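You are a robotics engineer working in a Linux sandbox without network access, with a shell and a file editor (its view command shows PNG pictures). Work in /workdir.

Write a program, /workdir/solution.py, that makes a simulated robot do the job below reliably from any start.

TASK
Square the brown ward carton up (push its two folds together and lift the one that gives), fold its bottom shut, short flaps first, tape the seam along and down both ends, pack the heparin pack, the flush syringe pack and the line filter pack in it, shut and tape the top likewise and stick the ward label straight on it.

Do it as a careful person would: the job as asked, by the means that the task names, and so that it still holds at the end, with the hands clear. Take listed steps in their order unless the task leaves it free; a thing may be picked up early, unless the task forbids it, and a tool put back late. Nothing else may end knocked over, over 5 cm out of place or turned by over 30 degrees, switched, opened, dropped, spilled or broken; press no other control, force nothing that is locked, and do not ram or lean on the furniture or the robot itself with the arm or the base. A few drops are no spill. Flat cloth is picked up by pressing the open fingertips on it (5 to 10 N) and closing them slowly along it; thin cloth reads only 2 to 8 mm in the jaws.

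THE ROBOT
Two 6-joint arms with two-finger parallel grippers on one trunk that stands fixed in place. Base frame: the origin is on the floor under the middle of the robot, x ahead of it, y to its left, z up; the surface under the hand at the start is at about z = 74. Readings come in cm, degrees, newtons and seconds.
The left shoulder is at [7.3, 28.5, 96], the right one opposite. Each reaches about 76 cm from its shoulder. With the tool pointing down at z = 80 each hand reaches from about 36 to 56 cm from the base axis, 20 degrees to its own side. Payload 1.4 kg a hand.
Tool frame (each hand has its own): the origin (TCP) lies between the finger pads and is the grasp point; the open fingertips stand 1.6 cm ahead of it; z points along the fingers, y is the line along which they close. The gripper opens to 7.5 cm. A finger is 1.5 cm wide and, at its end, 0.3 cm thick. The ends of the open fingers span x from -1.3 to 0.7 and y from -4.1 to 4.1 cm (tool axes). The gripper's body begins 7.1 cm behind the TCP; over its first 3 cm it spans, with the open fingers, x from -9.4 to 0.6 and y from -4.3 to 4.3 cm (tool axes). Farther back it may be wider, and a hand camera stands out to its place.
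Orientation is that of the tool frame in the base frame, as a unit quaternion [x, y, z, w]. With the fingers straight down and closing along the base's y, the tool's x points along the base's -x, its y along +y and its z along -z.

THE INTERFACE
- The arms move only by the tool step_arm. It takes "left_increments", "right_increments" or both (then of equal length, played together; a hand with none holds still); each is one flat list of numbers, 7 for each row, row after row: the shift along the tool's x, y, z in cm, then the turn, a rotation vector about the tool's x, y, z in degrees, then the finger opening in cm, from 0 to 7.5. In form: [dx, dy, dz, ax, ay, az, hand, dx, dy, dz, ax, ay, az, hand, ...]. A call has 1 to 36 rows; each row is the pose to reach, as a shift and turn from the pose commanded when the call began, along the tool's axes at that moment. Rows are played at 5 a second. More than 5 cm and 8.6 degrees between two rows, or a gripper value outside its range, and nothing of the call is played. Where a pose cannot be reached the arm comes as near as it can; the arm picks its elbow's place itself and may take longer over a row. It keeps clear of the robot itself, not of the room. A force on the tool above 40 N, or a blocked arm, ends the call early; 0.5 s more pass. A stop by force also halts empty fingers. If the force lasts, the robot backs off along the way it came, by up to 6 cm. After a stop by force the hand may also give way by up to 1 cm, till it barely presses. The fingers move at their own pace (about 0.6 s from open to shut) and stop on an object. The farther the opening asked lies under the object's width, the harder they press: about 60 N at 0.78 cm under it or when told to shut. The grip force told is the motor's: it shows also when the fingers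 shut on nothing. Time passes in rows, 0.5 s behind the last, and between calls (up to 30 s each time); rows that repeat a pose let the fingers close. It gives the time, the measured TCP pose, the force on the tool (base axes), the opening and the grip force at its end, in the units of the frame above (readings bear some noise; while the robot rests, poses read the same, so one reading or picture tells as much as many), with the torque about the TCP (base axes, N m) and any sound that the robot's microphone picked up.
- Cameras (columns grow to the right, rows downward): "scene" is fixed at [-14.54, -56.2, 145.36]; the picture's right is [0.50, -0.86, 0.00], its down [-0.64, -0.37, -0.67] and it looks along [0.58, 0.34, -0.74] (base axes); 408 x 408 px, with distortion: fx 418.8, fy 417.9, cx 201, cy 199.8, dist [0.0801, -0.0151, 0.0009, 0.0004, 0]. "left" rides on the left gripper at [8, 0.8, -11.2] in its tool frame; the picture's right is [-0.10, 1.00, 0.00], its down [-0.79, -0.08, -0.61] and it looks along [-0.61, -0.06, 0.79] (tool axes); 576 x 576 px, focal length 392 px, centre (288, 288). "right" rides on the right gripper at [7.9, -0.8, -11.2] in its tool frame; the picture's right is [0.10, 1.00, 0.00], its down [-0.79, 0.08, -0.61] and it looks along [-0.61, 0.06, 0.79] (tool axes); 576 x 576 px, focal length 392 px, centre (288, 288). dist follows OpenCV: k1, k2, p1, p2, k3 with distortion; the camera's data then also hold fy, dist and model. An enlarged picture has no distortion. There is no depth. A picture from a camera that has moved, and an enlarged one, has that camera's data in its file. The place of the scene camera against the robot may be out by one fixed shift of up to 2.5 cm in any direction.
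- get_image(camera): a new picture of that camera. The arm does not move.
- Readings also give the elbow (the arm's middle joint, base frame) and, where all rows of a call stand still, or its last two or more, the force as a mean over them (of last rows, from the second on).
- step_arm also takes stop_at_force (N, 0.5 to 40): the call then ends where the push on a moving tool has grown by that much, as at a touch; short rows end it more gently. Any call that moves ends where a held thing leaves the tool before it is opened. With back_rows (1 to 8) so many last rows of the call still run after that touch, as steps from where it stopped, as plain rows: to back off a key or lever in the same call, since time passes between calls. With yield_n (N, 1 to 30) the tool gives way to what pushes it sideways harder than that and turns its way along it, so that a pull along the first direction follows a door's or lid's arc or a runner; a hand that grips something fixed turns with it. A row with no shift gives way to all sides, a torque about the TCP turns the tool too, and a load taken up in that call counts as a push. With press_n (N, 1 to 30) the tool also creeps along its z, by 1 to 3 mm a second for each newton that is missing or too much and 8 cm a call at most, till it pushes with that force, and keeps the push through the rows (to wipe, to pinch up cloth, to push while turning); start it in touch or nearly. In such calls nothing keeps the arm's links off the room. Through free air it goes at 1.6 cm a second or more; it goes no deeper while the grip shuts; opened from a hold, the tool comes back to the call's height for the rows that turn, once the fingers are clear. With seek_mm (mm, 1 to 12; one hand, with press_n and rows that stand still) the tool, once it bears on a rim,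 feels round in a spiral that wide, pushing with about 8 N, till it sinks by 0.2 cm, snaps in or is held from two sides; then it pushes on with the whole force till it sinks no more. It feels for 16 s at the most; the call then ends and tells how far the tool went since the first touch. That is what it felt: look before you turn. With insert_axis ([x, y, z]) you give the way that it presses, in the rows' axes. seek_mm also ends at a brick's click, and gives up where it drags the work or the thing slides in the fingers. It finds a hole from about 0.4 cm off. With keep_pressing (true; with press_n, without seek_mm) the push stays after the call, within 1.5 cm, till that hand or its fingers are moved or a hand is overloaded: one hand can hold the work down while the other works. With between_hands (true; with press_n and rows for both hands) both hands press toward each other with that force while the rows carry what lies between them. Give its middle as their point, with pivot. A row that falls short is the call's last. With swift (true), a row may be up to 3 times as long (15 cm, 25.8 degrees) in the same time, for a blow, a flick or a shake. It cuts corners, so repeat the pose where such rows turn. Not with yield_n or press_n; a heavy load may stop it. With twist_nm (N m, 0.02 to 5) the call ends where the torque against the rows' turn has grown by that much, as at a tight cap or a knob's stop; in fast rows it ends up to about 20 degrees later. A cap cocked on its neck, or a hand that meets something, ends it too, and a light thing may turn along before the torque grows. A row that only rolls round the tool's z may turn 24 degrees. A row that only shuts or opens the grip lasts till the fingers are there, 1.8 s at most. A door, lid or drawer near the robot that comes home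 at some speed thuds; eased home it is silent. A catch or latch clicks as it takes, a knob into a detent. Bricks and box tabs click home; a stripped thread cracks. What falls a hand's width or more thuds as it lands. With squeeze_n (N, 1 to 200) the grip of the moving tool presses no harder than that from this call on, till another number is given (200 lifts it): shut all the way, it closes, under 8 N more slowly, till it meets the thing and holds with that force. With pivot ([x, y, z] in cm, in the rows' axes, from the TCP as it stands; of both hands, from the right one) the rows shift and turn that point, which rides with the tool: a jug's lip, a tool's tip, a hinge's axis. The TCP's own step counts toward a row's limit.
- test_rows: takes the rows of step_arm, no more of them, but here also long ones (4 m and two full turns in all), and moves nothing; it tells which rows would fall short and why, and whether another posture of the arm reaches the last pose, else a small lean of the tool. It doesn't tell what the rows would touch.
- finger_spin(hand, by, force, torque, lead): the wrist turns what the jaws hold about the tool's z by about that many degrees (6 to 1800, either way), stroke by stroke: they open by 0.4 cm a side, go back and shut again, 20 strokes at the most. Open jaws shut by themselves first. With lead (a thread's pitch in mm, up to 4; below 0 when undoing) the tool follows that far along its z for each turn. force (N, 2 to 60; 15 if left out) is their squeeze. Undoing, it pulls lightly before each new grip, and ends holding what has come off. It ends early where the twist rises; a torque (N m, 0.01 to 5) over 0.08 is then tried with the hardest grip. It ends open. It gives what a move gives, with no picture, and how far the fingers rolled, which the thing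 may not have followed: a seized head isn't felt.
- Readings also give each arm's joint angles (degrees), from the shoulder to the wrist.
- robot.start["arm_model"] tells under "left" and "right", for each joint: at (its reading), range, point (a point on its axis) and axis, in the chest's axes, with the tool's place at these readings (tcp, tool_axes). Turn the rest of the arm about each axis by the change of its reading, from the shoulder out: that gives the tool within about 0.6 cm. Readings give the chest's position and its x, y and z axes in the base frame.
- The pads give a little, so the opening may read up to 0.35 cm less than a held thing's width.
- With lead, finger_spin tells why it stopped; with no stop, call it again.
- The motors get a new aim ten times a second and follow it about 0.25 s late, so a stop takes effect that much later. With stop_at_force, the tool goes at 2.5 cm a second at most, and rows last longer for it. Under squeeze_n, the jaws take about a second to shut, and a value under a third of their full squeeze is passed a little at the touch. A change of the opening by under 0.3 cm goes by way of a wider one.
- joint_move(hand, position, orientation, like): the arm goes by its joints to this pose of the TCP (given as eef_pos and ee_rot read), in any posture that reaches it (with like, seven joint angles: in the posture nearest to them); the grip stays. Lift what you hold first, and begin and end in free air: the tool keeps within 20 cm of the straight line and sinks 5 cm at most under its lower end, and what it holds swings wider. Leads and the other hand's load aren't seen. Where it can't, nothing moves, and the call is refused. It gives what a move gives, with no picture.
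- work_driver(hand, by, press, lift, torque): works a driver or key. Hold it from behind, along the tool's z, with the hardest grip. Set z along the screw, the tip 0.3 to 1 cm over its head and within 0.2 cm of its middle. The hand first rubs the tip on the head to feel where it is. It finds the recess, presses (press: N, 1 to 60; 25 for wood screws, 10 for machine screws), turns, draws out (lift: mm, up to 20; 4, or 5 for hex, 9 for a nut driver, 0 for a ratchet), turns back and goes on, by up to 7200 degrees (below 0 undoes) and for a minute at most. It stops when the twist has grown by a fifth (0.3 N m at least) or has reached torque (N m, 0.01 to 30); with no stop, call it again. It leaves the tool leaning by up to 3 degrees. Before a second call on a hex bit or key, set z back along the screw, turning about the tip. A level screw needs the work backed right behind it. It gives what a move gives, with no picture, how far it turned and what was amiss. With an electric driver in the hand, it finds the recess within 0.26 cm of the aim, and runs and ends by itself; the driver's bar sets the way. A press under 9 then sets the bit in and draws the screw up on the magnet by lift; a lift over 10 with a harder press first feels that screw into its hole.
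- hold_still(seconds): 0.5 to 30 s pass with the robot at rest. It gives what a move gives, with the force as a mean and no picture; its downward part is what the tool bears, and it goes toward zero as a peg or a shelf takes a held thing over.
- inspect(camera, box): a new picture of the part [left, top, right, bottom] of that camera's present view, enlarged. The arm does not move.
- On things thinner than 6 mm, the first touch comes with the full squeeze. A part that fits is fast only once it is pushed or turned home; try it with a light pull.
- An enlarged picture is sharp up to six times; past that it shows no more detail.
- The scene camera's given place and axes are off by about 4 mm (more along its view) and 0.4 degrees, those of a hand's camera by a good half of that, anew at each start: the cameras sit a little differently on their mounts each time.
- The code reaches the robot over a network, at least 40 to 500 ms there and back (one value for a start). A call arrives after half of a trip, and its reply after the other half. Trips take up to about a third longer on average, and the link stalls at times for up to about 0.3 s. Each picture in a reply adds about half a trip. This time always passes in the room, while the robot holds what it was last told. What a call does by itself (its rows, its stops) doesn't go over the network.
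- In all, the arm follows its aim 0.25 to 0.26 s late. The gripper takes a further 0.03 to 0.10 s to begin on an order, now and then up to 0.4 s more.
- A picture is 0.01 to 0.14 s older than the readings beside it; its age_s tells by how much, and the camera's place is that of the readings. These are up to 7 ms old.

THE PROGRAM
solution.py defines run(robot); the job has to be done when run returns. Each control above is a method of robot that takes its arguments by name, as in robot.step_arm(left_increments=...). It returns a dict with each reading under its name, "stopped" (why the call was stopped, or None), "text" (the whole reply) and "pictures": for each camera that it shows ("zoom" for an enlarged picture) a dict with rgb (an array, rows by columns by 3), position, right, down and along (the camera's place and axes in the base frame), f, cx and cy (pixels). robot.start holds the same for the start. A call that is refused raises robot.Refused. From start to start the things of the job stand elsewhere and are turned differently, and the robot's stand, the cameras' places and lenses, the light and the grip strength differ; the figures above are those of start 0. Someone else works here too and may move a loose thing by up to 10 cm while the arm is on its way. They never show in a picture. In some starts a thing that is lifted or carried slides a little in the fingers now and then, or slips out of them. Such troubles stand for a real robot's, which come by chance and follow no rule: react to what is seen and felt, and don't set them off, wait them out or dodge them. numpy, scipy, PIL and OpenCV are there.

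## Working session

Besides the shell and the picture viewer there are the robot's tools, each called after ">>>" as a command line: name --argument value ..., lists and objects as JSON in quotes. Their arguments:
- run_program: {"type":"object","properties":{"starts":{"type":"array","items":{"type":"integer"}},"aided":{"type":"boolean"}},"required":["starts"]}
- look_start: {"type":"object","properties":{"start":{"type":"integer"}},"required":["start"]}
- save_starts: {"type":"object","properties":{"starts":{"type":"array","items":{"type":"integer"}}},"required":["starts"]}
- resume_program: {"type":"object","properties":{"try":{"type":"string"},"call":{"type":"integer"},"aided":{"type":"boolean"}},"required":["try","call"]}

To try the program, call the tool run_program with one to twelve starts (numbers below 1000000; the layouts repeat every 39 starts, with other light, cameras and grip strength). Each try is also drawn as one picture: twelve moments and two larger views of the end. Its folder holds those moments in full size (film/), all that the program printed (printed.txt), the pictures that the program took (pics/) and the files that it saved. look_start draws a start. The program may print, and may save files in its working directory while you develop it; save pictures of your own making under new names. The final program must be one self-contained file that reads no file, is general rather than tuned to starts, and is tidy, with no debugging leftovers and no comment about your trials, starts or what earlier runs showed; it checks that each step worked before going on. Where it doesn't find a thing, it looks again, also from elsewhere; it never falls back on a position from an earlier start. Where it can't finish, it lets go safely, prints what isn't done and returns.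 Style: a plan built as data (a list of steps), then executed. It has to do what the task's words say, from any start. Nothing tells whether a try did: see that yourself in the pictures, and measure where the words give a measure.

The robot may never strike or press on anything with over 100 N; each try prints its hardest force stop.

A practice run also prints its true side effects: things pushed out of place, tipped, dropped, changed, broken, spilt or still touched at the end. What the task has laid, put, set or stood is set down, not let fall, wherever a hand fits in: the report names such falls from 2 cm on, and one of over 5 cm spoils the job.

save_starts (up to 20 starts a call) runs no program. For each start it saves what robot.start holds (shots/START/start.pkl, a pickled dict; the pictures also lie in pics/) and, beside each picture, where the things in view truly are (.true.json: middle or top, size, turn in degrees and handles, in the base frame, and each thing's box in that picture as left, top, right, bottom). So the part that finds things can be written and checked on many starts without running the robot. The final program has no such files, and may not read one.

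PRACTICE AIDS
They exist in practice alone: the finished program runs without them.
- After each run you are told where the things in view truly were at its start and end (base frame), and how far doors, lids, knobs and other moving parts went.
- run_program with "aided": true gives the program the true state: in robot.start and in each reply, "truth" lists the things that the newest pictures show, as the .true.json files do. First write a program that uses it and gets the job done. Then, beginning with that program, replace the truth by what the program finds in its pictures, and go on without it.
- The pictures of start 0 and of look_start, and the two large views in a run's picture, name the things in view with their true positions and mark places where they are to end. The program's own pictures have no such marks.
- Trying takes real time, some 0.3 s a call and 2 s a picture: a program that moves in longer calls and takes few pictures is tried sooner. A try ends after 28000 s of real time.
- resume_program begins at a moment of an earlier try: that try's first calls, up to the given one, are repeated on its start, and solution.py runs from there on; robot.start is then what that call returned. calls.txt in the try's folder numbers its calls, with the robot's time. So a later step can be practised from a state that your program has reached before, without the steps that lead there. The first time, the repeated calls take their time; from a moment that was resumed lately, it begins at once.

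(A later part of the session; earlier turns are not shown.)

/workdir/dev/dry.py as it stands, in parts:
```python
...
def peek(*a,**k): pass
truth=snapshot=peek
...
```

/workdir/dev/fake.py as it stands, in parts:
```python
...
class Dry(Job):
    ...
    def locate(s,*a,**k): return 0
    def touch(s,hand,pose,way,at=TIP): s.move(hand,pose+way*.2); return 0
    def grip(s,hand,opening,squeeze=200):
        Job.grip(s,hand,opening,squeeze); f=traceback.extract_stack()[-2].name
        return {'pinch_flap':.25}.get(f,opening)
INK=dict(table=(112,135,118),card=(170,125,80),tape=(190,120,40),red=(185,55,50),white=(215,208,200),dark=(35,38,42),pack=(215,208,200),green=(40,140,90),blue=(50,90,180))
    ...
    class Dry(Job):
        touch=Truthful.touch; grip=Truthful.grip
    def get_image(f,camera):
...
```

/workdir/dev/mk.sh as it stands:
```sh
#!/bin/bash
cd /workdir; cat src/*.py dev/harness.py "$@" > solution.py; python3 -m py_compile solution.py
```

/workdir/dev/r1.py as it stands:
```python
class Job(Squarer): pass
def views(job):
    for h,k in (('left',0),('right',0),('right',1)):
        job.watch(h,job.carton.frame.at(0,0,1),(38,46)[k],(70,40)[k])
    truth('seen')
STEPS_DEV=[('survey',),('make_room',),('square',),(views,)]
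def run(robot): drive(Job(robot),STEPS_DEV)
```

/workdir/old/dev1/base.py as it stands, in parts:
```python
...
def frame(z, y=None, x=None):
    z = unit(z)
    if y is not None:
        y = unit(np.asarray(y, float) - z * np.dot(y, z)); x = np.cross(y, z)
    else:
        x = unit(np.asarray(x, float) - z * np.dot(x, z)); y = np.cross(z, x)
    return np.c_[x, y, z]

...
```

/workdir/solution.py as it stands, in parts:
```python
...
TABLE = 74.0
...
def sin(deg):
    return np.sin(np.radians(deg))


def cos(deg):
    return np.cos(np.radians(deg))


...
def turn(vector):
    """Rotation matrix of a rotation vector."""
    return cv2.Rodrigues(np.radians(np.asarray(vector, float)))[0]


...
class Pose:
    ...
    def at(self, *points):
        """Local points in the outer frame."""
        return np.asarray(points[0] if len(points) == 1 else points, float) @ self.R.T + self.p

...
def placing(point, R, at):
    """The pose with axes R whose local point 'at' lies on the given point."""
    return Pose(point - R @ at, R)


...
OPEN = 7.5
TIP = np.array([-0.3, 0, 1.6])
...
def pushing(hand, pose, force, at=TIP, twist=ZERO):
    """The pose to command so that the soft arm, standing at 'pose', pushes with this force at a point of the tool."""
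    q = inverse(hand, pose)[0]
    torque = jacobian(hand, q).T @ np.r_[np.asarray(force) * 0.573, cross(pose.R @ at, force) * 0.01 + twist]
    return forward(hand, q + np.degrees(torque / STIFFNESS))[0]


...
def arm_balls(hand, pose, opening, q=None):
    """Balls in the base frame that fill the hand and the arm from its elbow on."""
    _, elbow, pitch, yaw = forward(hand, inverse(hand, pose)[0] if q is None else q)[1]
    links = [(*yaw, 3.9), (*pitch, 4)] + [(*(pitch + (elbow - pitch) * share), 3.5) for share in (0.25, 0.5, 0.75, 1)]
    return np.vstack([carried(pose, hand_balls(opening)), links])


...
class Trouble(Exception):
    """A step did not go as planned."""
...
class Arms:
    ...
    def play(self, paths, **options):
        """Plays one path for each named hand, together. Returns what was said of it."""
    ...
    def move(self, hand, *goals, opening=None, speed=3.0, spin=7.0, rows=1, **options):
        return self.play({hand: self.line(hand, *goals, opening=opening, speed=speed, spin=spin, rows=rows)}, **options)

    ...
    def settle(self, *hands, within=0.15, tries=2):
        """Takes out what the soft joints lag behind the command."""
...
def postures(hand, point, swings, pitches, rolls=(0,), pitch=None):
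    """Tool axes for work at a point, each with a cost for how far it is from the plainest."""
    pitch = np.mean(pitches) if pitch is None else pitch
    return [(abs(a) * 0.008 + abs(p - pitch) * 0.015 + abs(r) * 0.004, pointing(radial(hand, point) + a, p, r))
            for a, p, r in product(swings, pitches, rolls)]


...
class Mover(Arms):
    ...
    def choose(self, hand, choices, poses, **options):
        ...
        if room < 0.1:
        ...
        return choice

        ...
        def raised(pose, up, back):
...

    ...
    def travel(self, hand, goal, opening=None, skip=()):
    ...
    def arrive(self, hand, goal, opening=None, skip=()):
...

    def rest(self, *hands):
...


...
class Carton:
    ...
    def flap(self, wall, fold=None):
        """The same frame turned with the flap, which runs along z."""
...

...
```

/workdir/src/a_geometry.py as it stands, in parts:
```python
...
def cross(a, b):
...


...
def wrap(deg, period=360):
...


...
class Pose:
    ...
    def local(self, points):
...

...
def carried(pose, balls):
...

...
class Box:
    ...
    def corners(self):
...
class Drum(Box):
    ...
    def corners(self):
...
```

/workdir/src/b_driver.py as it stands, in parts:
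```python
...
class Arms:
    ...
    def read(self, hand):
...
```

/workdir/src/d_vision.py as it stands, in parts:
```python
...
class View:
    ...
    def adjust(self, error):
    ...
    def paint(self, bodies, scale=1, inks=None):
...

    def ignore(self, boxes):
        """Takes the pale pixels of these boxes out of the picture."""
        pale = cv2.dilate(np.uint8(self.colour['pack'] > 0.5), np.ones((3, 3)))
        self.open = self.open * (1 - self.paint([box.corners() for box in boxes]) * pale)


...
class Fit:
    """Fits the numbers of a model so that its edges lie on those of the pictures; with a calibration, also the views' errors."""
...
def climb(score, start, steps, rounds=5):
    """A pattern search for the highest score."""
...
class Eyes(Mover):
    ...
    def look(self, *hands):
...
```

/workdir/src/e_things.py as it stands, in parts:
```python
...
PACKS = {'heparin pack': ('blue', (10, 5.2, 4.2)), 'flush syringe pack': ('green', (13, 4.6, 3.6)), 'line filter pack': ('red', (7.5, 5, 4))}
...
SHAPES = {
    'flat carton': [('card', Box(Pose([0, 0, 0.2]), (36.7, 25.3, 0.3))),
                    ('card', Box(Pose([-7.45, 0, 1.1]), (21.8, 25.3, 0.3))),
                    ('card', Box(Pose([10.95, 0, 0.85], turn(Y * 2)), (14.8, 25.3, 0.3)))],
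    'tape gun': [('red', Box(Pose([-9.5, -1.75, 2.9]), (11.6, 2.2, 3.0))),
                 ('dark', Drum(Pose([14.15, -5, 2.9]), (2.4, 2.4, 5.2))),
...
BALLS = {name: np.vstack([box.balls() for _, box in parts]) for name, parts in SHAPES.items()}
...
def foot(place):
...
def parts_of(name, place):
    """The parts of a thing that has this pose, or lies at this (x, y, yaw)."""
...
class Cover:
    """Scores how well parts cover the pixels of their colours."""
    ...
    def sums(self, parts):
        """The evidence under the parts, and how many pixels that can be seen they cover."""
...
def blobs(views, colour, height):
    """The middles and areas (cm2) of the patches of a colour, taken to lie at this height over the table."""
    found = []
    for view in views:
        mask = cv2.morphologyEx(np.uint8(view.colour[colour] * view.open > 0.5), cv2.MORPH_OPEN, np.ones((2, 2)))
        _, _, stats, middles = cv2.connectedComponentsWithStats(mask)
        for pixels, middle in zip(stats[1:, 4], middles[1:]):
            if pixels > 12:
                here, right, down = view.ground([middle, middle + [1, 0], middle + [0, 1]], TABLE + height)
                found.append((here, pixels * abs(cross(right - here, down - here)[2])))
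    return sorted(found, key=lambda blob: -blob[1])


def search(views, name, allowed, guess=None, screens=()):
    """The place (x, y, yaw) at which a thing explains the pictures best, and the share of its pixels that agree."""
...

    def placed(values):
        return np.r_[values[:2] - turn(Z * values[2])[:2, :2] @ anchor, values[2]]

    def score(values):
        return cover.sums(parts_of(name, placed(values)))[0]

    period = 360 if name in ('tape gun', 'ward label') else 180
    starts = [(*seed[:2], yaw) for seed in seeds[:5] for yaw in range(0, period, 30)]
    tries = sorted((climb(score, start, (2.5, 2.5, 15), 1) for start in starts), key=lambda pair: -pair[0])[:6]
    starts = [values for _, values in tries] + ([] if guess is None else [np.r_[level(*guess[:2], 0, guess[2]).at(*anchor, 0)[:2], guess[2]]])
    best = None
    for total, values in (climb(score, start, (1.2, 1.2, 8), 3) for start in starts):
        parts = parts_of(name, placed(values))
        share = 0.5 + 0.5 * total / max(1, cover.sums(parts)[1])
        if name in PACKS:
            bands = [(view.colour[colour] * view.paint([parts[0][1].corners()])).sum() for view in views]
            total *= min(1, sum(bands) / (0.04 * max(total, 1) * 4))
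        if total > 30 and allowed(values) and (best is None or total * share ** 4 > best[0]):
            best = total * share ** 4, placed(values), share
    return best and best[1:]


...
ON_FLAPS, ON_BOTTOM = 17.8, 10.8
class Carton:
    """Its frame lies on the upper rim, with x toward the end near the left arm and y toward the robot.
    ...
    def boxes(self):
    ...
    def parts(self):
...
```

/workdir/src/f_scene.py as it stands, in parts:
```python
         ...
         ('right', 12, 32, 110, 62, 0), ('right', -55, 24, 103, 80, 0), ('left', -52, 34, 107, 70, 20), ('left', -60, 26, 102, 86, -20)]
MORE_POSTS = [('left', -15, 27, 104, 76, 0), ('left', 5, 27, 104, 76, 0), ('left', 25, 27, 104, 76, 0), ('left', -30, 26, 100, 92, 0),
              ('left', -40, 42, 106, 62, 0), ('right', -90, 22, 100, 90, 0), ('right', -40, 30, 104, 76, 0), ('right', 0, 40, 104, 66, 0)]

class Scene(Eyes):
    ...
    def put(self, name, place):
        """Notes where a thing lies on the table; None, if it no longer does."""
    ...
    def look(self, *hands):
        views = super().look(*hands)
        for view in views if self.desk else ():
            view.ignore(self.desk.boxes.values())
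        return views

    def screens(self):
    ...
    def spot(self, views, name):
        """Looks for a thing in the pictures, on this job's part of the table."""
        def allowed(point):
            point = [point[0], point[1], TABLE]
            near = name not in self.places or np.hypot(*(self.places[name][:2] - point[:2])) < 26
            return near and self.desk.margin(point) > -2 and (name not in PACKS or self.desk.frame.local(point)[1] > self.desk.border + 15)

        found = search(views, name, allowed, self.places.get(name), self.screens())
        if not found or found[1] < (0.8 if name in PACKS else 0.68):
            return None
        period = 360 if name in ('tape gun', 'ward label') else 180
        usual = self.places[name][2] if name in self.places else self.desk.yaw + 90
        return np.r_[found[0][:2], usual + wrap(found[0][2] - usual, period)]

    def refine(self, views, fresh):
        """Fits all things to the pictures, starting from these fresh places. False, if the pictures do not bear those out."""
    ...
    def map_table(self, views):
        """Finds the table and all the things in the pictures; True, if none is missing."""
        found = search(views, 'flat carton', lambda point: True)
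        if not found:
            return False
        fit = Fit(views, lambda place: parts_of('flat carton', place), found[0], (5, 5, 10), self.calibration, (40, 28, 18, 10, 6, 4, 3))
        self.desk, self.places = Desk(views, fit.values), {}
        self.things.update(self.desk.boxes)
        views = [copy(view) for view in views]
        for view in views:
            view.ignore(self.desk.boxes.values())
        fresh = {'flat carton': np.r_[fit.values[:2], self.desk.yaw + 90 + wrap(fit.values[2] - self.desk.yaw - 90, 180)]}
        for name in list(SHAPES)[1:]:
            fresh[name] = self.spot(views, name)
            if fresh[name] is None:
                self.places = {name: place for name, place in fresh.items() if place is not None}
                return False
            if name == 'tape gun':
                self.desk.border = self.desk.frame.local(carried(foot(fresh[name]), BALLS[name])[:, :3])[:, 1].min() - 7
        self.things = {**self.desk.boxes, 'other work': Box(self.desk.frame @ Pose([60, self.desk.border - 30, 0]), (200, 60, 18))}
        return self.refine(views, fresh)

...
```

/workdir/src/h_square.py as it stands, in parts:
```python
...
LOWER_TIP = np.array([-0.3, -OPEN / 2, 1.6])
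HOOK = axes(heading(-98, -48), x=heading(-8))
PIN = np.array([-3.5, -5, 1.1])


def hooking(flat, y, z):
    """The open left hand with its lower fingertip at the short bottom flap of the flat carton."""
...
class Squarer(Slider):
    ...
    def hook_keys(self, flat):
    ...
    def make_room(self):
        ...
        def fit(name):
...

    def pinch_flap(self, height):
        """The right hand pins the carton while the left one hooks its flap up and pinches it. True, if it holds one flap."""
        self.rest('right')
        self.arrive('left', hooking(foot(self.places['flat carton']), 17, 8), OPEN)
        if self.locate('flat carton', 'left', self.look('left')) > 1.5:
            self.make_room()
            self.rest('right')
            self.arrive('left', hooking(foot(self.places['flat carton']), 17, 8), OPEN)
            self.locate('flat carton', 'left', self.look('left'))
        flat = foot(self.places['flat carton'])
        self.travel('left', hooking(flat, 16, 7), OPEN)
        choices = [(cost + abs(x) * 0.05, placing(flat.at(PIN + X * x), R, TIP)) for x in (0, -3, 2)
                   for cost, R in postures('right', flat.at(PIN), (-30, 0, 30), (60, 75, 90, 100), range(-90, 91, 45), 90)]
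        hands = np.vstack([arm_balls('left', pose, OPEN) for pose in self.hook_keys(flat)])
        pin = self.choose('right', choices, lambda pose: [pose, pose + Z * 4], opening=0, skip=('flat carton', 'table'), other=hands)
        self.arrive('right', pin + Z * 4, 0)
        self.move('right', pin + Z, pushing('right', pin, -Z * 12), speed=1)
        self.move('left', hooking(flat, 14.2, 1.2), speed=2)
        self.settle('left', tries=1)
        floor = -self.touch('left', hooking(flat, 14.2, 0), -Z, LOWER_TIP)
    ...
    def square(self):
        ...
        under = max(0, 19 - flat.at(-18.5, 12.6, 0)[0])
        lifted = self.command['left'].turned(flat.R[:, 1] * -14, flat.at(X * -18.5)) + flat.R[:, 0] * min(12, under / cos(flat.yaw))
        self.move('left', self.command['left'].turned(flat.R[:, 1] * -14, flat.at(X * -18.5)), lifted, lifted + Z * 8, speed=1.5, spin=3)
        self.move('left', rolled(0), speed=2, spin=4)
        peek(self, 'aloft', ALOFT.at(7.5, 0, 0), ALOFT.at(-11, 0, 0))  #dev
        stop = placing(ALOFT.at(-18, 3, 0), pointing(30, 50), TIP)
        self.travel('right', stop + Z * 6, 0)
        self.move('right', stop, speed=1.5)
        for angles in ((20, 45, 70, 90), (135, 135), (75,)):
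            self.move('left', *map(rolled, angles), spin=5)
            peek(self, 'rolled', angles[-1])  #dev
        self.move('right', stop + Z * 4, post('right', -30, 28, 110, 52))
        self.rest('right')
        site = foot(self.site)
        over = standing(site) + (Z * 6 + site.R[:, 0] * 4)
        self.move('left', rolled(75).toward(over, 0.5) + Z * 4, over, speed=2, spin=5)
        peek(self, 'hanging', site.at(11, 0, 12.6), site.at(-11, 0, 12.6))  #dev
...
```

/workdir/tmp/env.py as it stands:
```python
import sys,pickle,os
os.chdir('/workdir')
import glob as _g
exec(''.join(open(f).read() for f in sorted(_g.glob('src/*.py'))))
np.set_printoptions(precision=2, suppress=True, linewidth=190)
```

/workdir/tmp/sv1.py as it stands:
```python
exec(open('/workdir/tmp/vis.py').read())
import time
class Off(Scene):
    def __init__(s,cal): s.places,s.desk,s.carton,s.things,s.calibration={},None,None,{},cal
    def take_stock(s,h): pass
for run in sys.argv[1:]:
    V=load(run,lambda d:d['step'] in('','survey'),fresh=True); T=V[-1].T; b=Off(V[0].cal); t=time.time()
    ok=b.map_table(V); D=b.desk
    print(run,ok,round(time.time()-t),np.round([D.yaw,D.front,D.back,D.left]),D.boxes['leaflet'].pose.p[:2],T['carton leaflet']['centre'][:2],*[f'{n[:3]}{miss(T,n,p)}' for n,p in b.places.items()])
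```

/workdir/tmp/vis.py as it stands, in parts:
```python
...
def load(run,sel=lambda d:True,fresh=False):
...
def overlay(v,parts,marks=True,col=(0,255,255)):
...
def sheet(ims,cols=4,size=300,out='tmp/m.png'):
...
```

View /workdir/tmp/m.png

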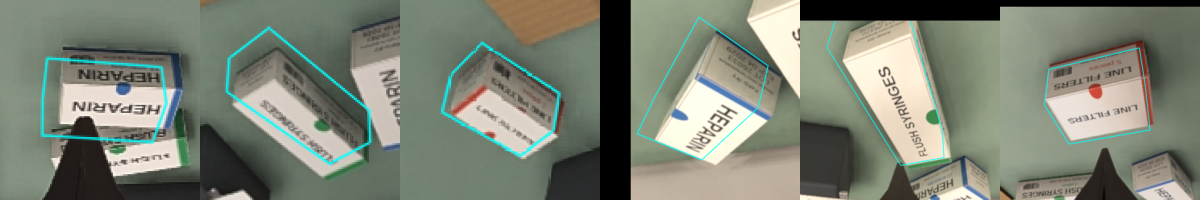

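```bash
cd /workdir && python3 - <<'E'
import re
def sub(f,a,b):
    s=open(f).read(); assert a in s,(f,a); open(f,'w').write(s.replace(a,b,1))
sub('src/e_things.py',"""                found.append((here, pixels * abs(cross(right - here, down - here)[2])))
""","""                if np.linalg.norm(here - view.eye.p) < 80:
                    found.append((here, pixels * abs(cross(right - here, down - here)[2])))
""")
sub('src/e_things.py',"for seed in seeds[:5] for","for seed in seeds[:7] for")
sub('src/d_vision.py','''    def ignore(self, boxes):
        """Takes the pale pixels of these boxes out of the picture."""
        pale = cv2.dilate(np.uint8(self.colour['pack'] > 0.5), np.ones((3, 3)))
        self.open = self.open * (1 - self.paint([box.corners() for box in boxes]) * pale)
''','''    def without(self, boxes):
        """The same view with the pale pixels of these boxes taken out."""
        view, pale = copy(self), cv2.dilate(np.uint8(self.colour['pack'] > 0.5), np.ones((3, 3)))
        view.open = self.open * (1 - self.paint([box.corners() for box in boxes]) * pale)
        return view
''')
sub('src/f_scene.py','''        views = super().look(*hands)
        for view in views if self.desk else ():
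            view.ignore(self.desk.boxes.values())
        return views
''','''        return [view.without(self.desk.boxes.values()) if self.desk else view for view in super().look(*hands)]
''')
sub('src/f_scene.py','''        views = [copy(view) for view in views]
        for view in views:
            view.ignore(self.desk.boxes.values())
''','''        views = [view.without(self.desk.boxes.values()) for view in views]
''')
sub('src/f_scene.py','''        found = search(views, name, allowed, self.places.get(name), self.screens())
''','''        if name in PACKS:
            others = [parts_of(other, place)[0][1] for other, place in self.places.items() if other in PACKS and other != name]
            views = [view.without(others) for view in views]
        found = search(views, name, allowed, self.places.get(name), self.screens())
''')
sub('src/f_scene.py','''        fresh = {'flat carton': np.r_[fit.values[:2], self.desk.yaw + 90 + wrap(fit.values[2] - self.desk.yaw - 90, 180)]}
        for name in list(SHAPES)[1:]:
            fresh[name] = self.spot(views, name)
            if fresh[name] is None:
                self.places = {name: place for name, place in fresh.items() if place is not None}
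                return False
            if name == 'tape gun':
                self.desk.border = self.desk.frame.local(carried(foot(fresh[name]), BALLS[name])[:, :3])[:, 1].min() - 7
''','''        self.places['flat carton'] = np.r_[fit.values[:2], self.desk.yaw + 90 + wrap(fit.values[2] - self.desk.yaw - 90, 180)]
        for name in ['tape gun', 'ward label', *PACKS, *PACKS]:
            self.places.pop(name, None)
            place = self.spot(views, name)
            if place is None:
                return False
            self.places[name] = place
            if name == 'tape gun':
                self.desk.border = self.desk.frame.local(carried(foot(place), BALLS[name])[:, :3])[:, 1].min() - 7
''')
sub('src/f_scene.py',"return self.refine(views, fresh)","return self.refine(views, dict(self.places))")
E
python3 tmp/sv1.py runs/052_start{0,7,13,27,36} runs/055_start{22,7,17}
```

```text
runs/052_start0 True 14 [-45.  17.  90.  50.] [ 55.66 -53.78] [53.3, -52.2] fla[1.2 0.1 1.7] tap[ 1.7 -0.4  2.3] war[1.1 0.9 1.8] hep[0.6 0.6 1. ] flu[0.8 0.7 2. ] lin[0.8 0.9 0.8]
runs/052_start7 True 14 [-46.  25.  98.  45.] [ 48.78 -66.52] [47.6, -65.7] fla[0.2 0.5 1.4] tap[0.3 0.1 2.1] war[-0.2  0.9  1.7] hep[-0.1  1.   0.5] flu[0.1 0.9 0.4] lin[-0.2  0.8  0.4]
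runs/052_start13 True 17 [-45.  18.  91.  65.] [ 57.78 -45.19] [55.1, -43.4] fla[0.9 0.2 0.1] tap[ 1.   0.1 -0.6] war[1.1 0.3 0.8] hep[0.8 0.4 0.6] flu[ 1.2  0.4 -0.3] lin[0.9 0.4 0.1]
runs/052_start27 True 13 [-46.  29.  98.  54.] [ 61.06 -65.4 ] [62.5, -63.4] fla[-1.9 -0.2  0.1] tap[-1.8 -0.1  1.1] war[-1.9 -0.2 -0.4] hep[-1.6 -0.1 -0.1] flu[-1.4 -0.1 -0.3] lin[-1.7 -0.2 -0.2]
runs/052_start36 True 9 [-46.  21.  94.  44.] [ 52.67 -62.8 ] [52.0, -61.2] fla[-0.1  0.   0.5] tap[-0.3 -0.1  0.9] war[-0.1  0.1  0.1] hep[-0.1  0.1  0.8] flu[0.1 0.2 0.3] lin[-0.1  0.1 -0.5]Traceback (most recent call last):
  File "/workdir/tmp/sv1.py", line 9, in <module>
    print(run,ok,round(time.time()-t),np.round([D.yaw,D.front,D.back,D.left]),D.boxes['leaflet'].pose.p[:2],T['carton leaflet']['centre'][:2],*[f'{n[:3]}{miss(T,n,p)}' for n,p in b.places.items()])
                                                                                                            ~^^^^^^^^^^^^^^^^^^
KeyError: 'carton leaflet'
```

```bash
cd /workdir && sed -i "s/T\['carton leaflet'\]\['centre'\]\[:2\]/T.get('carton leaflet',{}).get('centre')/" tmp/sv1.py && python3 tmp/sv1.py runs/055_start{22,7,17}
```

```text
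runs/055_start22 True 11 [-44.  36.  99.  58.] [ 68.06 -65.81] None fla[-0.5 -0.5 -0.3] tap[-0.5 -0.6  0.6] war[-0.  -0.9  0.4] hep[ 0.2 -0.5 -0.8] flu[ 0.1 -0.5 -0.8] lin[-0.3 -0.7  0.6]
runs/055_start7 True 10 [-44.  26.  98.  44.] [ 48.92 -66.83] [47.6, -65.7, 87.3] fla[0.3 0.5 1.5] tap[0.5 0.1 2.1] war[-0.   1.1  2. ] hep[-0.1  1.1  0.7] flu[0.2 1.  0.4] lin[-0.2  0.9  0.5]
runs/055_start17 False 18 [ 1. 17. 89. 44.] [ 74.39 -13.47] [72.2, -14.1, 87.3] fla[0.4 0.3 1.5] tap[0.9 0.7 0. ] war[-0.3  0.9  7. ] hep[-0.2  0.4  2. ]
```

```bash
cd /workdir && cat > tmp/sub.py <<'E'
def sub(f,a,b):
    f='/workdir/'+f; s=open(f).read(); assert a in s,(f,a); open(f,'w').write(s.replace(a,b,1))
def between(f,a,z,b):
    f='/workdir/'+f; s=open(f).read(); i=s.index(a); j=s.index(z,i) if z else len(s); open(f,'w').write(s[:i]+b+s[j:])
E
python3 - <<'E'
exec(open('/workdir/tmp/sub.py').read())
sub('src/f_scene.py',"('left', -30, 26, 100, 92, 0),\n              ","('left', -30, 26, 100, 92, 0),\n              ('left', 5, 21, 99, 96, 0), ")
sub('src/h_square.py',"PIN = np.array([-3.5, -5, 1.1])\n","")
between('src/h_square.py',"    def pinch_flap(self, height):","        flat = foot(self.places['flat carton'])\n        self.rest('right')\n        self.put(",'''    def pin(self):
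        """Finds the flat carton anew and pins it down with the right hand. Returns its frame and the right hand's pose."""
        for _ in range(3):
            self.rest('right')
            self.arrive('left', hooking(foot(self.places['flat carton']), 17, 8), OPEN)
            if self.locate('flat carton', 'left', self.look('left')) < 1.5:
                break
            self.make_room()
        flat = foot(self.places['flat carton'])
        self.travel('left', hooking(flat, 16, 7), OPEN)
        ways = postures('right', flat.p, range(-45, 46, 15), (50, 60, 70, 80), pitch=80) + postures('right', flat.p, (0,), (90,), range(-90, 91, 30))
        choices = [(cost + abs(x - 7) * 0.1 + abs(y + 2) * 0.1, placing(flat.at(x, y, 0.9), R, TIP)) for x in (7, 3, -1) for y in (-2, -5) for cost, R in ways]
        hands = np.vstack([arm_balls('left', pose, OPEN) for pose in self.hook_keys(flat)])
        pin = self.choose('right', choices, lambda pose: [pose + Z * 0.5, pose + Z * 4], opening=OPEN, skip=('flat carton', 'table'), other=hands, enough=1.6)
        self.arrive('right', pin + Z * 4, OPEN)
        self.move('right', pin + Z, pushing('right', pin, -Z * 16), speed=1)
        print('   pin', flat.local(pin.at(TIP)))  #dev
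        return flat, pin

    def nudge_flap(self, flat, height):
        """Presses the fingertip against the flap's edge and carries it up, so that it stays a little raised. False, if it met no edge."""
        def on_edge(bend, force):
            pose = hooking(flat, 5.3 + 7.1 * cos(bend), height + 7.1 * sin(bend))
            return pushing('left', pose, flat.R @ turn(X * bend) @ [0, -force, min(3, bend / 6)], LOWER_TIP)

        for y in (13.9, 13.2):
            self.move('left', hooking(flat, y, height), speed=0.6)
            self.settle('left', within=0.05)
        self.move('left', hooking(flat, 12.3, height), on_edge(0, 3), speed=0.4)
        tip = flat.local(self.pose('left').at(LOWER_TIP))
        truth('edge', round(height, 2), tip)  #dev
        met = tip[1] > 12
        if met:
            self.move('left', *[on_edge(bend, 5 - bend / 16) for bend in range(4, 41, 6)], speed=0.5)
            peek(self, 'nudged', flat.local(self.pose('left').at(LOWER_TIP)))  #dev
        self.move('left', hooking(flat, 15, self.command['left'].at(LOWER_TIP)[2] - TABLE + 0.5), speed=1)
        return met

    def pinch_flap(self, flat, floor):
        """Hooks the raised flap up and shuts the fingers on it. Returns their opening."""
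        self.move('left', hooking(flat, 14.2, floor + 1.3), speed=1.5)
        self.settle('left', tries=1)
        self.move('left', *[hooking(flat, 5.3 + r * cos(a), floor + 1.3 + r * sin(a)) for a, r in ((0, 6.4), (15, 5.6), (30, 4.8), (42, 3.9))], speed=0.5)
        start = self.command['left']
        self.play({'left': [(start @ Pose(Y * -3.6 * k / 8), OPEN * (1 - k / 8)) for k in range(1, 9)]}, squeeze_n=20)
        width = self.grip('left', 0)
        peek(self, 'pinched', round(width, 2))  #dev
        return width

    def take_flap(self):
        """The right hand pins the carton while the left one feels for the upper flap's edge, from above, and pinches that flap."""
        heights = list(np.arange(1.0, 0.2, -0.12))
        while heights:
            flat, pin = self.pin()
            self.move('left', hooking(flat, 14.2, 1.2), speed=2)
            self.settle('left', tries=1)
            floor = -self.touch('left', hooking(flat, 14.2, 0), -Z, LOWER_TIP)
            self.move('left', hooking(flat, 14.2, floor + 1.5))
            print('   floor', round(floor, 2))  #dev
            while heights and not self.nudge_flap(flat, floor + heights.pop(0)):
                pass
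            held = 0.1 < self.pinch_flap(flat, floor) < 0.52
            if not held:
                self.move('left', self.command['left'], self.command['left'] @ Pose(Z * -7), opening=3, speed=1.5, rows=3)
            self.move('right', pin + Z * 3, pin + Z * 7)
            if held:
                return
        raise Trouble('the flap of the flat carton could not be pinched')

    def square(self):
''')
sub('src/h_square.py',"(135, 135), (75,)","(147, 147), (75,)")
sub('dev/r1.py',"('square',)","('take_flap',),('square',)")
E
cat > dev/resume.sh <<'E'
#!/bin/bash
# usage: resume.sh RUNDIR STEPINDEX devfile ; builds solution.py that goes on with that step
cd /workdir; F=$(ls $1/state_*_$2.pkl); N=$(basename $F | cut -d_ -f2); N=$((10#$N))
echo "RESUME=($N,$2,'$(base64 -w0 $F)')" > tmp/res.py; dev/mk.sh $3 tmp/res.py; echo "call $N"
E
chmod +x dev/resume.sh; dev/mk.sh dev/r1.py; sed -i "s/return {'pinch_flap':.25}.get(f,opening)/return {'pinch_flap':.25}.get(f,opening)\n    def nudge_flap(s,*a): Job.nudge_flap(s,*a); return True/; s/touch=Truthful.touch; grip=Truthful.grip/touch=Truthful.touch; grip=Truthful.grip; nudge_flap=Truthful.nudge_flap/" dev/fake.py; SHOW=pin timeout 500 python3 dev/dry.py; head -3 runs/055_start22/calls.txt; ls runs/055_start22
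```

```text
2 [ 41. -24. 108.] 41 3s 1 pin [ 7.  -5.   0.9] 
4 [ 38.  -16.5 108. ] 42 3s 1 pin [ 7.  -5.   0.9] 
7 [ 41. -24. 108.] 52 4s 3 pin [ 7.  -5.   0.9] 
8 [ 39.5 -19.5 108. ] 46 4s 2 pin [ 7.  -5.   0.9] 
11 [ 41. -24. 108.] 41 3s 1 pin [ 7.  -5.   0.9] 
13 [ 38. -15. 108.] 47 4s 2 pin [ 7.  -5.   0.9] 
18 [ 41. -24. 108.] 41 3s 1 pin [-1.  -5.   0.9] 
23 [ 39.5 -21.  108. ] 46 4s 2 pin [ 7.  -5.   0.9] 
24 [ 41. -24. 108.] 42 3s 1 pin [ 7.  -5.   0.9] 
26 [ 41. -24. 108.] 35 3s 0 pin [ 7.  -5.   0.9] 
27 [ 41.  -25.5 108. ] 35 2s 0 pin [ 7.  -5.   0.9] 
28 [ 39.5 -21.  108. ] 47 3s 2 pin [ 7.  -5.   0.9] 
29 [ 41. -24. 108.] 47 3s 2 pin [ 7.  -5.   0.9] 
30 [ 39.5 -18.  108. ] 41 3s 1 pin [ 7.  -5.   0.9] 
33 [ 39.5 -21.  102. ] 41 3s 1 pin [ 7.  -5.   0.9] 
34 [ 41. -24. 108.] 35 2s 0 pin [ 7.  -5.   0.9] 
35 [ 39.5 -19.5 108. ] 47 4s 2 pin [ 7.  -5.   0.9] 
36 [ 41. -24. 108.] 51 5s 3 pin [ 7.  -5.   0.9] 
1 2.6 s step_arm
2 2.8 s get_image
3 5.1 s step_arm
calls.txt
film
film.png
pics
printed.txt
solution.py
state_016_1.pkl
state_016_2.pkl
state_135_3.pkl
views.pkl
```

```bash
cd /workdir && cat > tmp/cv1.py <<'E'
exec(open('/workdir/tmp/vis.py').read())
import time
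V=load('runs/055_start22')[-3:]; T=V[-1].T
print({k:(t.get('centre'),t.get('yaw'),t.get('now')) for k,t in T.items() if 'wall' in k or 'flap' in k or k=='brown ward carton'})
ims=[]
for views in (V,V[:1],V[1:2]):
    t=time.time()
    for v in views: v.adjust(np.zeros(6))
    cover=Cover(views,['card'])
    g=np.array([44,-25.5,108,0,0,0,0,0.])
    s,x=climb(lambda v:cover.sums(Carton(v,ON_FLAPS).parts())[0],g,(3,3,10,0,0,0,0,0),2)
    s,x=climb(lambda v:cover.sums(Carton(v,ON_FLAPS).parts())[0],x,(1,1,4,5,10,10,10,10),2)
    f=Fit(views,lambda v:Carton(v,ON_FLAPS).parts(),g,(5,5,15,8,20,20,20,20),views[0].cal,start=x)
    print(x,f.values,f.doubt,f.count,f.match,round(time.time()-t,1))
    if len(views)==3: ims+=[overlay(v,Carton(f.values,ON_FLAPS).parts()) for v in views]
sheet(ims,3,430)
E
python3 tmp/cv1.py
```

```text
{'brown ward carton': ([40.8, -26.8, 86.9], -57.0, None), 'back bottom flap': ([54.9, -20.7, 96.0], None, 0.4), 'back wall': ([54.9, -20.7, 86.9], None, 99.8), 'front bottom flap': ([40.8, -26.8, 96.0], None, 0.0), 'left bottom flap': ([41.4, -13.3, 95.5], None, -16.9), 'back top flap': ([55.0, -20.7, 77.8], None, -0.6), 'left wall': ([41.8, -14.4, 86.9], None, 80.2), 'front top flap': ([40.9, -26.8, 77.8], None, 1.5), 'left top flap': ([41.8, -14.3, 78.2], None, -1.0), 'right bottom flap': ([53.9, -33.2, 95.6], None, -0.0), 'right wall': ([53.9, -33.2, 86.9], None, 80.2), 'right top flap': ([45.4, -33.7, 83.1], None, 1.1)}
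[ 48. -24. 123. -10.  10.  -5.   5.  10.] [ 47.85 -24.22 122.35 -10.21   6.29  -0.71   0.24   1.59] [0.33 0.35 0.59 0.51 1.22 0.89 1.12 1.16] 345 0.9478021978021978 0.6
[ 47.  -25.5 117.    5.  -20.   20.   15.    5. ] [ 46.31 -25.07 116.06   0.45 -21.3    1.49   8.82   0.34] [0.56 0.56 0.91 1.69 1.58 1.52 3.6  1.58] 77 0.7857142857142857 0.2
[ 48.5 -24.  130.   -5.   20.    0.    5.   15. ] [ 47.7  -24.19 122.25  -7.65   5.38   0.27  -0.41   4.82] [0.43 0.45 0.93 0.89 1.64 1.54 1.54 2.21] 116 0.8721804511278195 0.3
```

View /workdir/tmp/m.png

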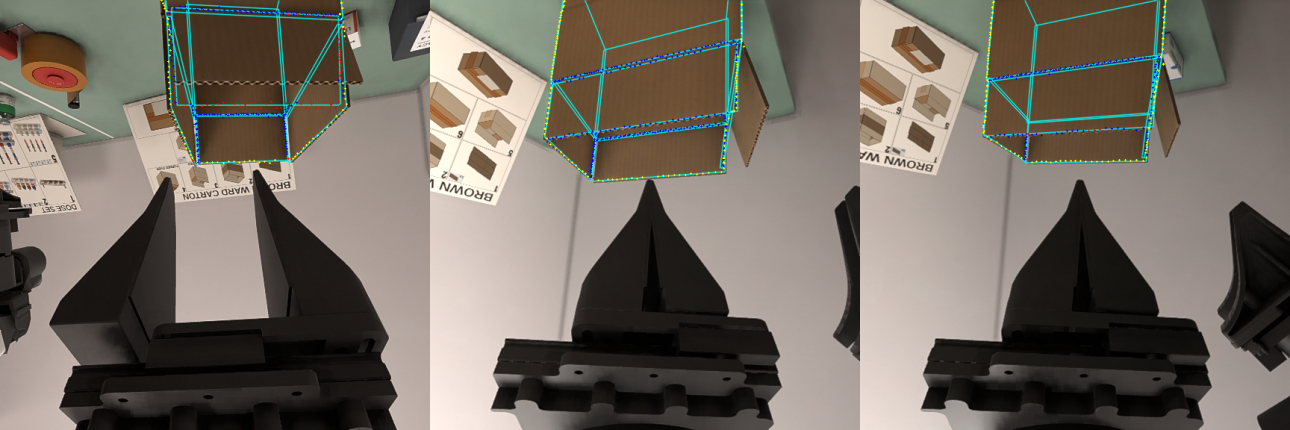

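```bash
cd /workdir/old/dev1 && for f in f6.py f7.py f8.py g1.py g2.py g3.py; do echo "#### $f"; cat $f; done; cd /workdir; for r in $(ls -d runs/* | sort -V | sed -n '24,36p'); do echo "$r $(grep -c . $r/printed.txt) $(grep -o 'def trial.*' -A3 $r/solution.py | tail -1 | cut -c1-110)"; done
```

```text
#### f6.py
def trial(b):
    b.opening['left']=4; b.opening['right']=0
    look(b); B=boxframe(b); b.things={**others(b),**carton_things(B,0)}
    longs(b,B,100)
#### f7.py
def trial(b):
    b.opening['left']=0; b.opening['right']=0
    b.play({h:b.line(h,b.command[h]@Pose(-Z*3)) for h in SIDE})
    look(b); B=boxframe(b); b.things={**others(b),**carton_things(B,80)}
    b.travel('right',eye_pose(b,'right',B.p,36,(60,75,90),(30,40)))
    twist(b,B,-1); B=boxframe(b); twist(b,B,1); B=boxframe(b); shut(b,B)
    b.move('left',b.command['left']+Z*8); look(b); b.state('off')
#### f8.py
def trial(b):
    b.opening['left']=2
    look(b); B=boxframe(b); b.things={**others(b),**carton_things(B,80,30)}
    twist(b,B,-1,83); B=boxframe(b); twist(b,B,1,83); B=boxframe(b); shut(b,B)
    B=boxframe(b); print(B.p,B.yaw); b.things={**others(b),**carton_things(B,90,90)}
    fetch(b,B)
#### g1.py
ROLLER=np.array([14.15,-5,0])
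def gun(b):
    t=b.T['red tape gun']; return level(*t['centre'],t['yaw'])
def gs(b,tag):
    t=b.T['red tape gun']; print('#',b.n,tag,'red tape gun' in b.fresh,t['centre'],t['yaw'],t['tilt'],t.get('handles'),b.force('right'),b.reading['right_ft_torque'],b.width('right'))
def trial(b):
    G=gun(b); NAT=Pose([-7.5,-1.75,0],axes(-Z,x=-X))
    b.go(right=(G@NAT+Z*14,5.5)); zoom_at(b,'right',G.at(9,-2,0),16); gs(b,'above')
    b.move('right',G@NAT+Z*.3,speed=2); b.settle('right',G@NAT); gs(b,'open')
    b.grip('right',0); b.move('right',b.command['right']+Z*8,speed=1.5); b.call('hold_still',seconds=1); b.pic('right'); gs(b,'lifted')
    G2=level(41,-35,78.1,72)
    b.go(right=(G2@NAT+Z*8,0)); b.pic('scene'); gs(b,'turned')
    b.move('right',G2@NAT,speed=1); b.grip('right',5.5); b.move('right',b.command['right']+Z*12); b.pic('right'); gs(b,'laid')
    G=gun(b) if 0 else G2
    REV=Pose([-5,-1.75,0],axes(-Z*cos(25)+X*sin(25),x=X))
    b.go(right=(G@REV+Z*10,4.5)); b.pic('right'); gs(b,'rev above')
    b.move('right',G@REV,speed=2); b.settle('right',G@REV); b.pic('right'); gs(b,'rev at')
    b.grip('right',0); b.move('right',b.command['right']+Z*10,speed=1.5); b.pic('right'); gs(b,'lifted')
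    d=heading(115); psi=-70
    def up(P,psi):
        x=-d*cos(psi)+Z*sin(psi); y=d*sin(psi)+Z*cos(psi)
        return placing(P,np.column_stack([x,y,cross(x,y)]),ROLLER)@REV
    P=np.array([49,-36,76.3])
    b.go(right=(up(P+Z*5,psi),0)); b.pic('right'); gs(b,'upright'); zoom_at(b,'right',P+Z*7,16)
    b.go(left=(eye_pose(b,'left',P+Z*3,32,range(-90,-20,15),(15,25,35)),7.5)); b.pic('left'); zoom_at(b,'left',P+Z*6,12)
    b.pic('scene')
#### g2.py
ROLLER=np.array([14.15,-5,0]); REV=Pose([-5,-1.75,0],axes(-Z*cos(25)+X*sin(25),x=X)); RL=REV.local(ROLLER)
def trial(b):
    b.opening['right']=0
    d=heading(115)
    def up(P,psi):
        x=-d*cos(psi)+Z*sin(psi); y=d*sin(psi)+Z*cos(psi)
        return placing(P,np.column_stack([x,y,cross(x,y)]),ROLLER)@REV
    def gs(tag):
        t=b.T['red tape gun']; print('#',b.n,tag,t['centre'],t['yaw'],t['tilt'],b.pose('right').at(RL),b.force('right'),b.reading['right_ft_torque'],b.T['brown ward carton']['centre'])
    P=np.array([50,-38,76.3]); 
    b.move('left',b.command['left']+np.array([-4,8,4]))
    b.move('right',up(P+Z*3,-70)); szoom(b,P+Z*3+d*5,24); gs('above')
    for z in (1.5,.5,-.5,-1.5):
        b.move('right',up(P+Z*z,-70),rows=3); gs(z)
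    for s in (3,6,10):
        b.move('right',up(P-Z*1.5+d*s,-70),speed=.6); szoom(b,P+Z*3+d*5,24); gs(('pull',s))
    for z in (1,4):
        b.move('right',up(P+Z*z+d*10,-70),speed=.6); szoom(b,P+Z*3+d*5,24); gs(('lift',z))
    b.pic('left')
#### g3.py
ROLLER=np.array([14.15,-5,0]); REV=Pose([-5,-1.75,0],axes(-Z*cos(25)+X*sin(25),x=X)); RL=REV.local(ROLLER)
def trial(b):
    b.opening['right']=0
    d=heading(115)
    def up(P,psi):
        x=-d*cos(psi)+Z*sin(psi); y=d*sin(psi)+Z*cos(psi)
        return placing(P,np.column_stack([x,y,cross(x,y)]),ROLLER)@REV
    def gs(tag):
        t=b.T['red tape gun']; print('#',b.n,tag,t['centre'],t['yaw'],t['tilt'],b.pose('right').at(RL),b.force('right'),b.reading['right_ft_torque'])
    P=np.array([50,-38,76.5]); 
    b.move('left',b.command['left']+np.array([-4,8,4]))
    for psi,F in ((-70,12),(-40,12),(-100,12)):
        b.move('right',up(P+Z*3,psi)); b.move('right',up(P,psi),speed=1)
        b.move('right',pushing('right',up(P,psi),-Z*F,RL),rows=5); b.call('hold_still',seconds=1); szoom(b,P+Z*3+d*5,20); gs((psi,'press'))
        b.move('right',pushing('right',up(P+d*6,psi),-Z*F+d*2,RL),speed=.6); szoom(b,P+Z*3+d*5,20); gs('pull')
        b.move('right',up(P+d*6+Z*3,psi),speed=.6); szoom(b,P+Z*3+d*5,20); gs('lift')
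runs/026_start22 9 def trial(b):
runs/027_start22 15 def trial(b):
runs/028_start22 6 def trial(b):
runs/029_start22 17 def trial(b):
runs/030_start22 18 def trial(b):
runs/031_start22 16 def trial(b):
runs/032_start22 25 def trial(b):
runs/033_start22 13 def trial(b):
runs/034_start22 18 def trial(b):
runs/035_start22 10 def trial(b):
runs/036_start22 21 def trial(b):
runs/037_start22 6 def trial(b):
runs/038_start22 28 def trial(b):
```

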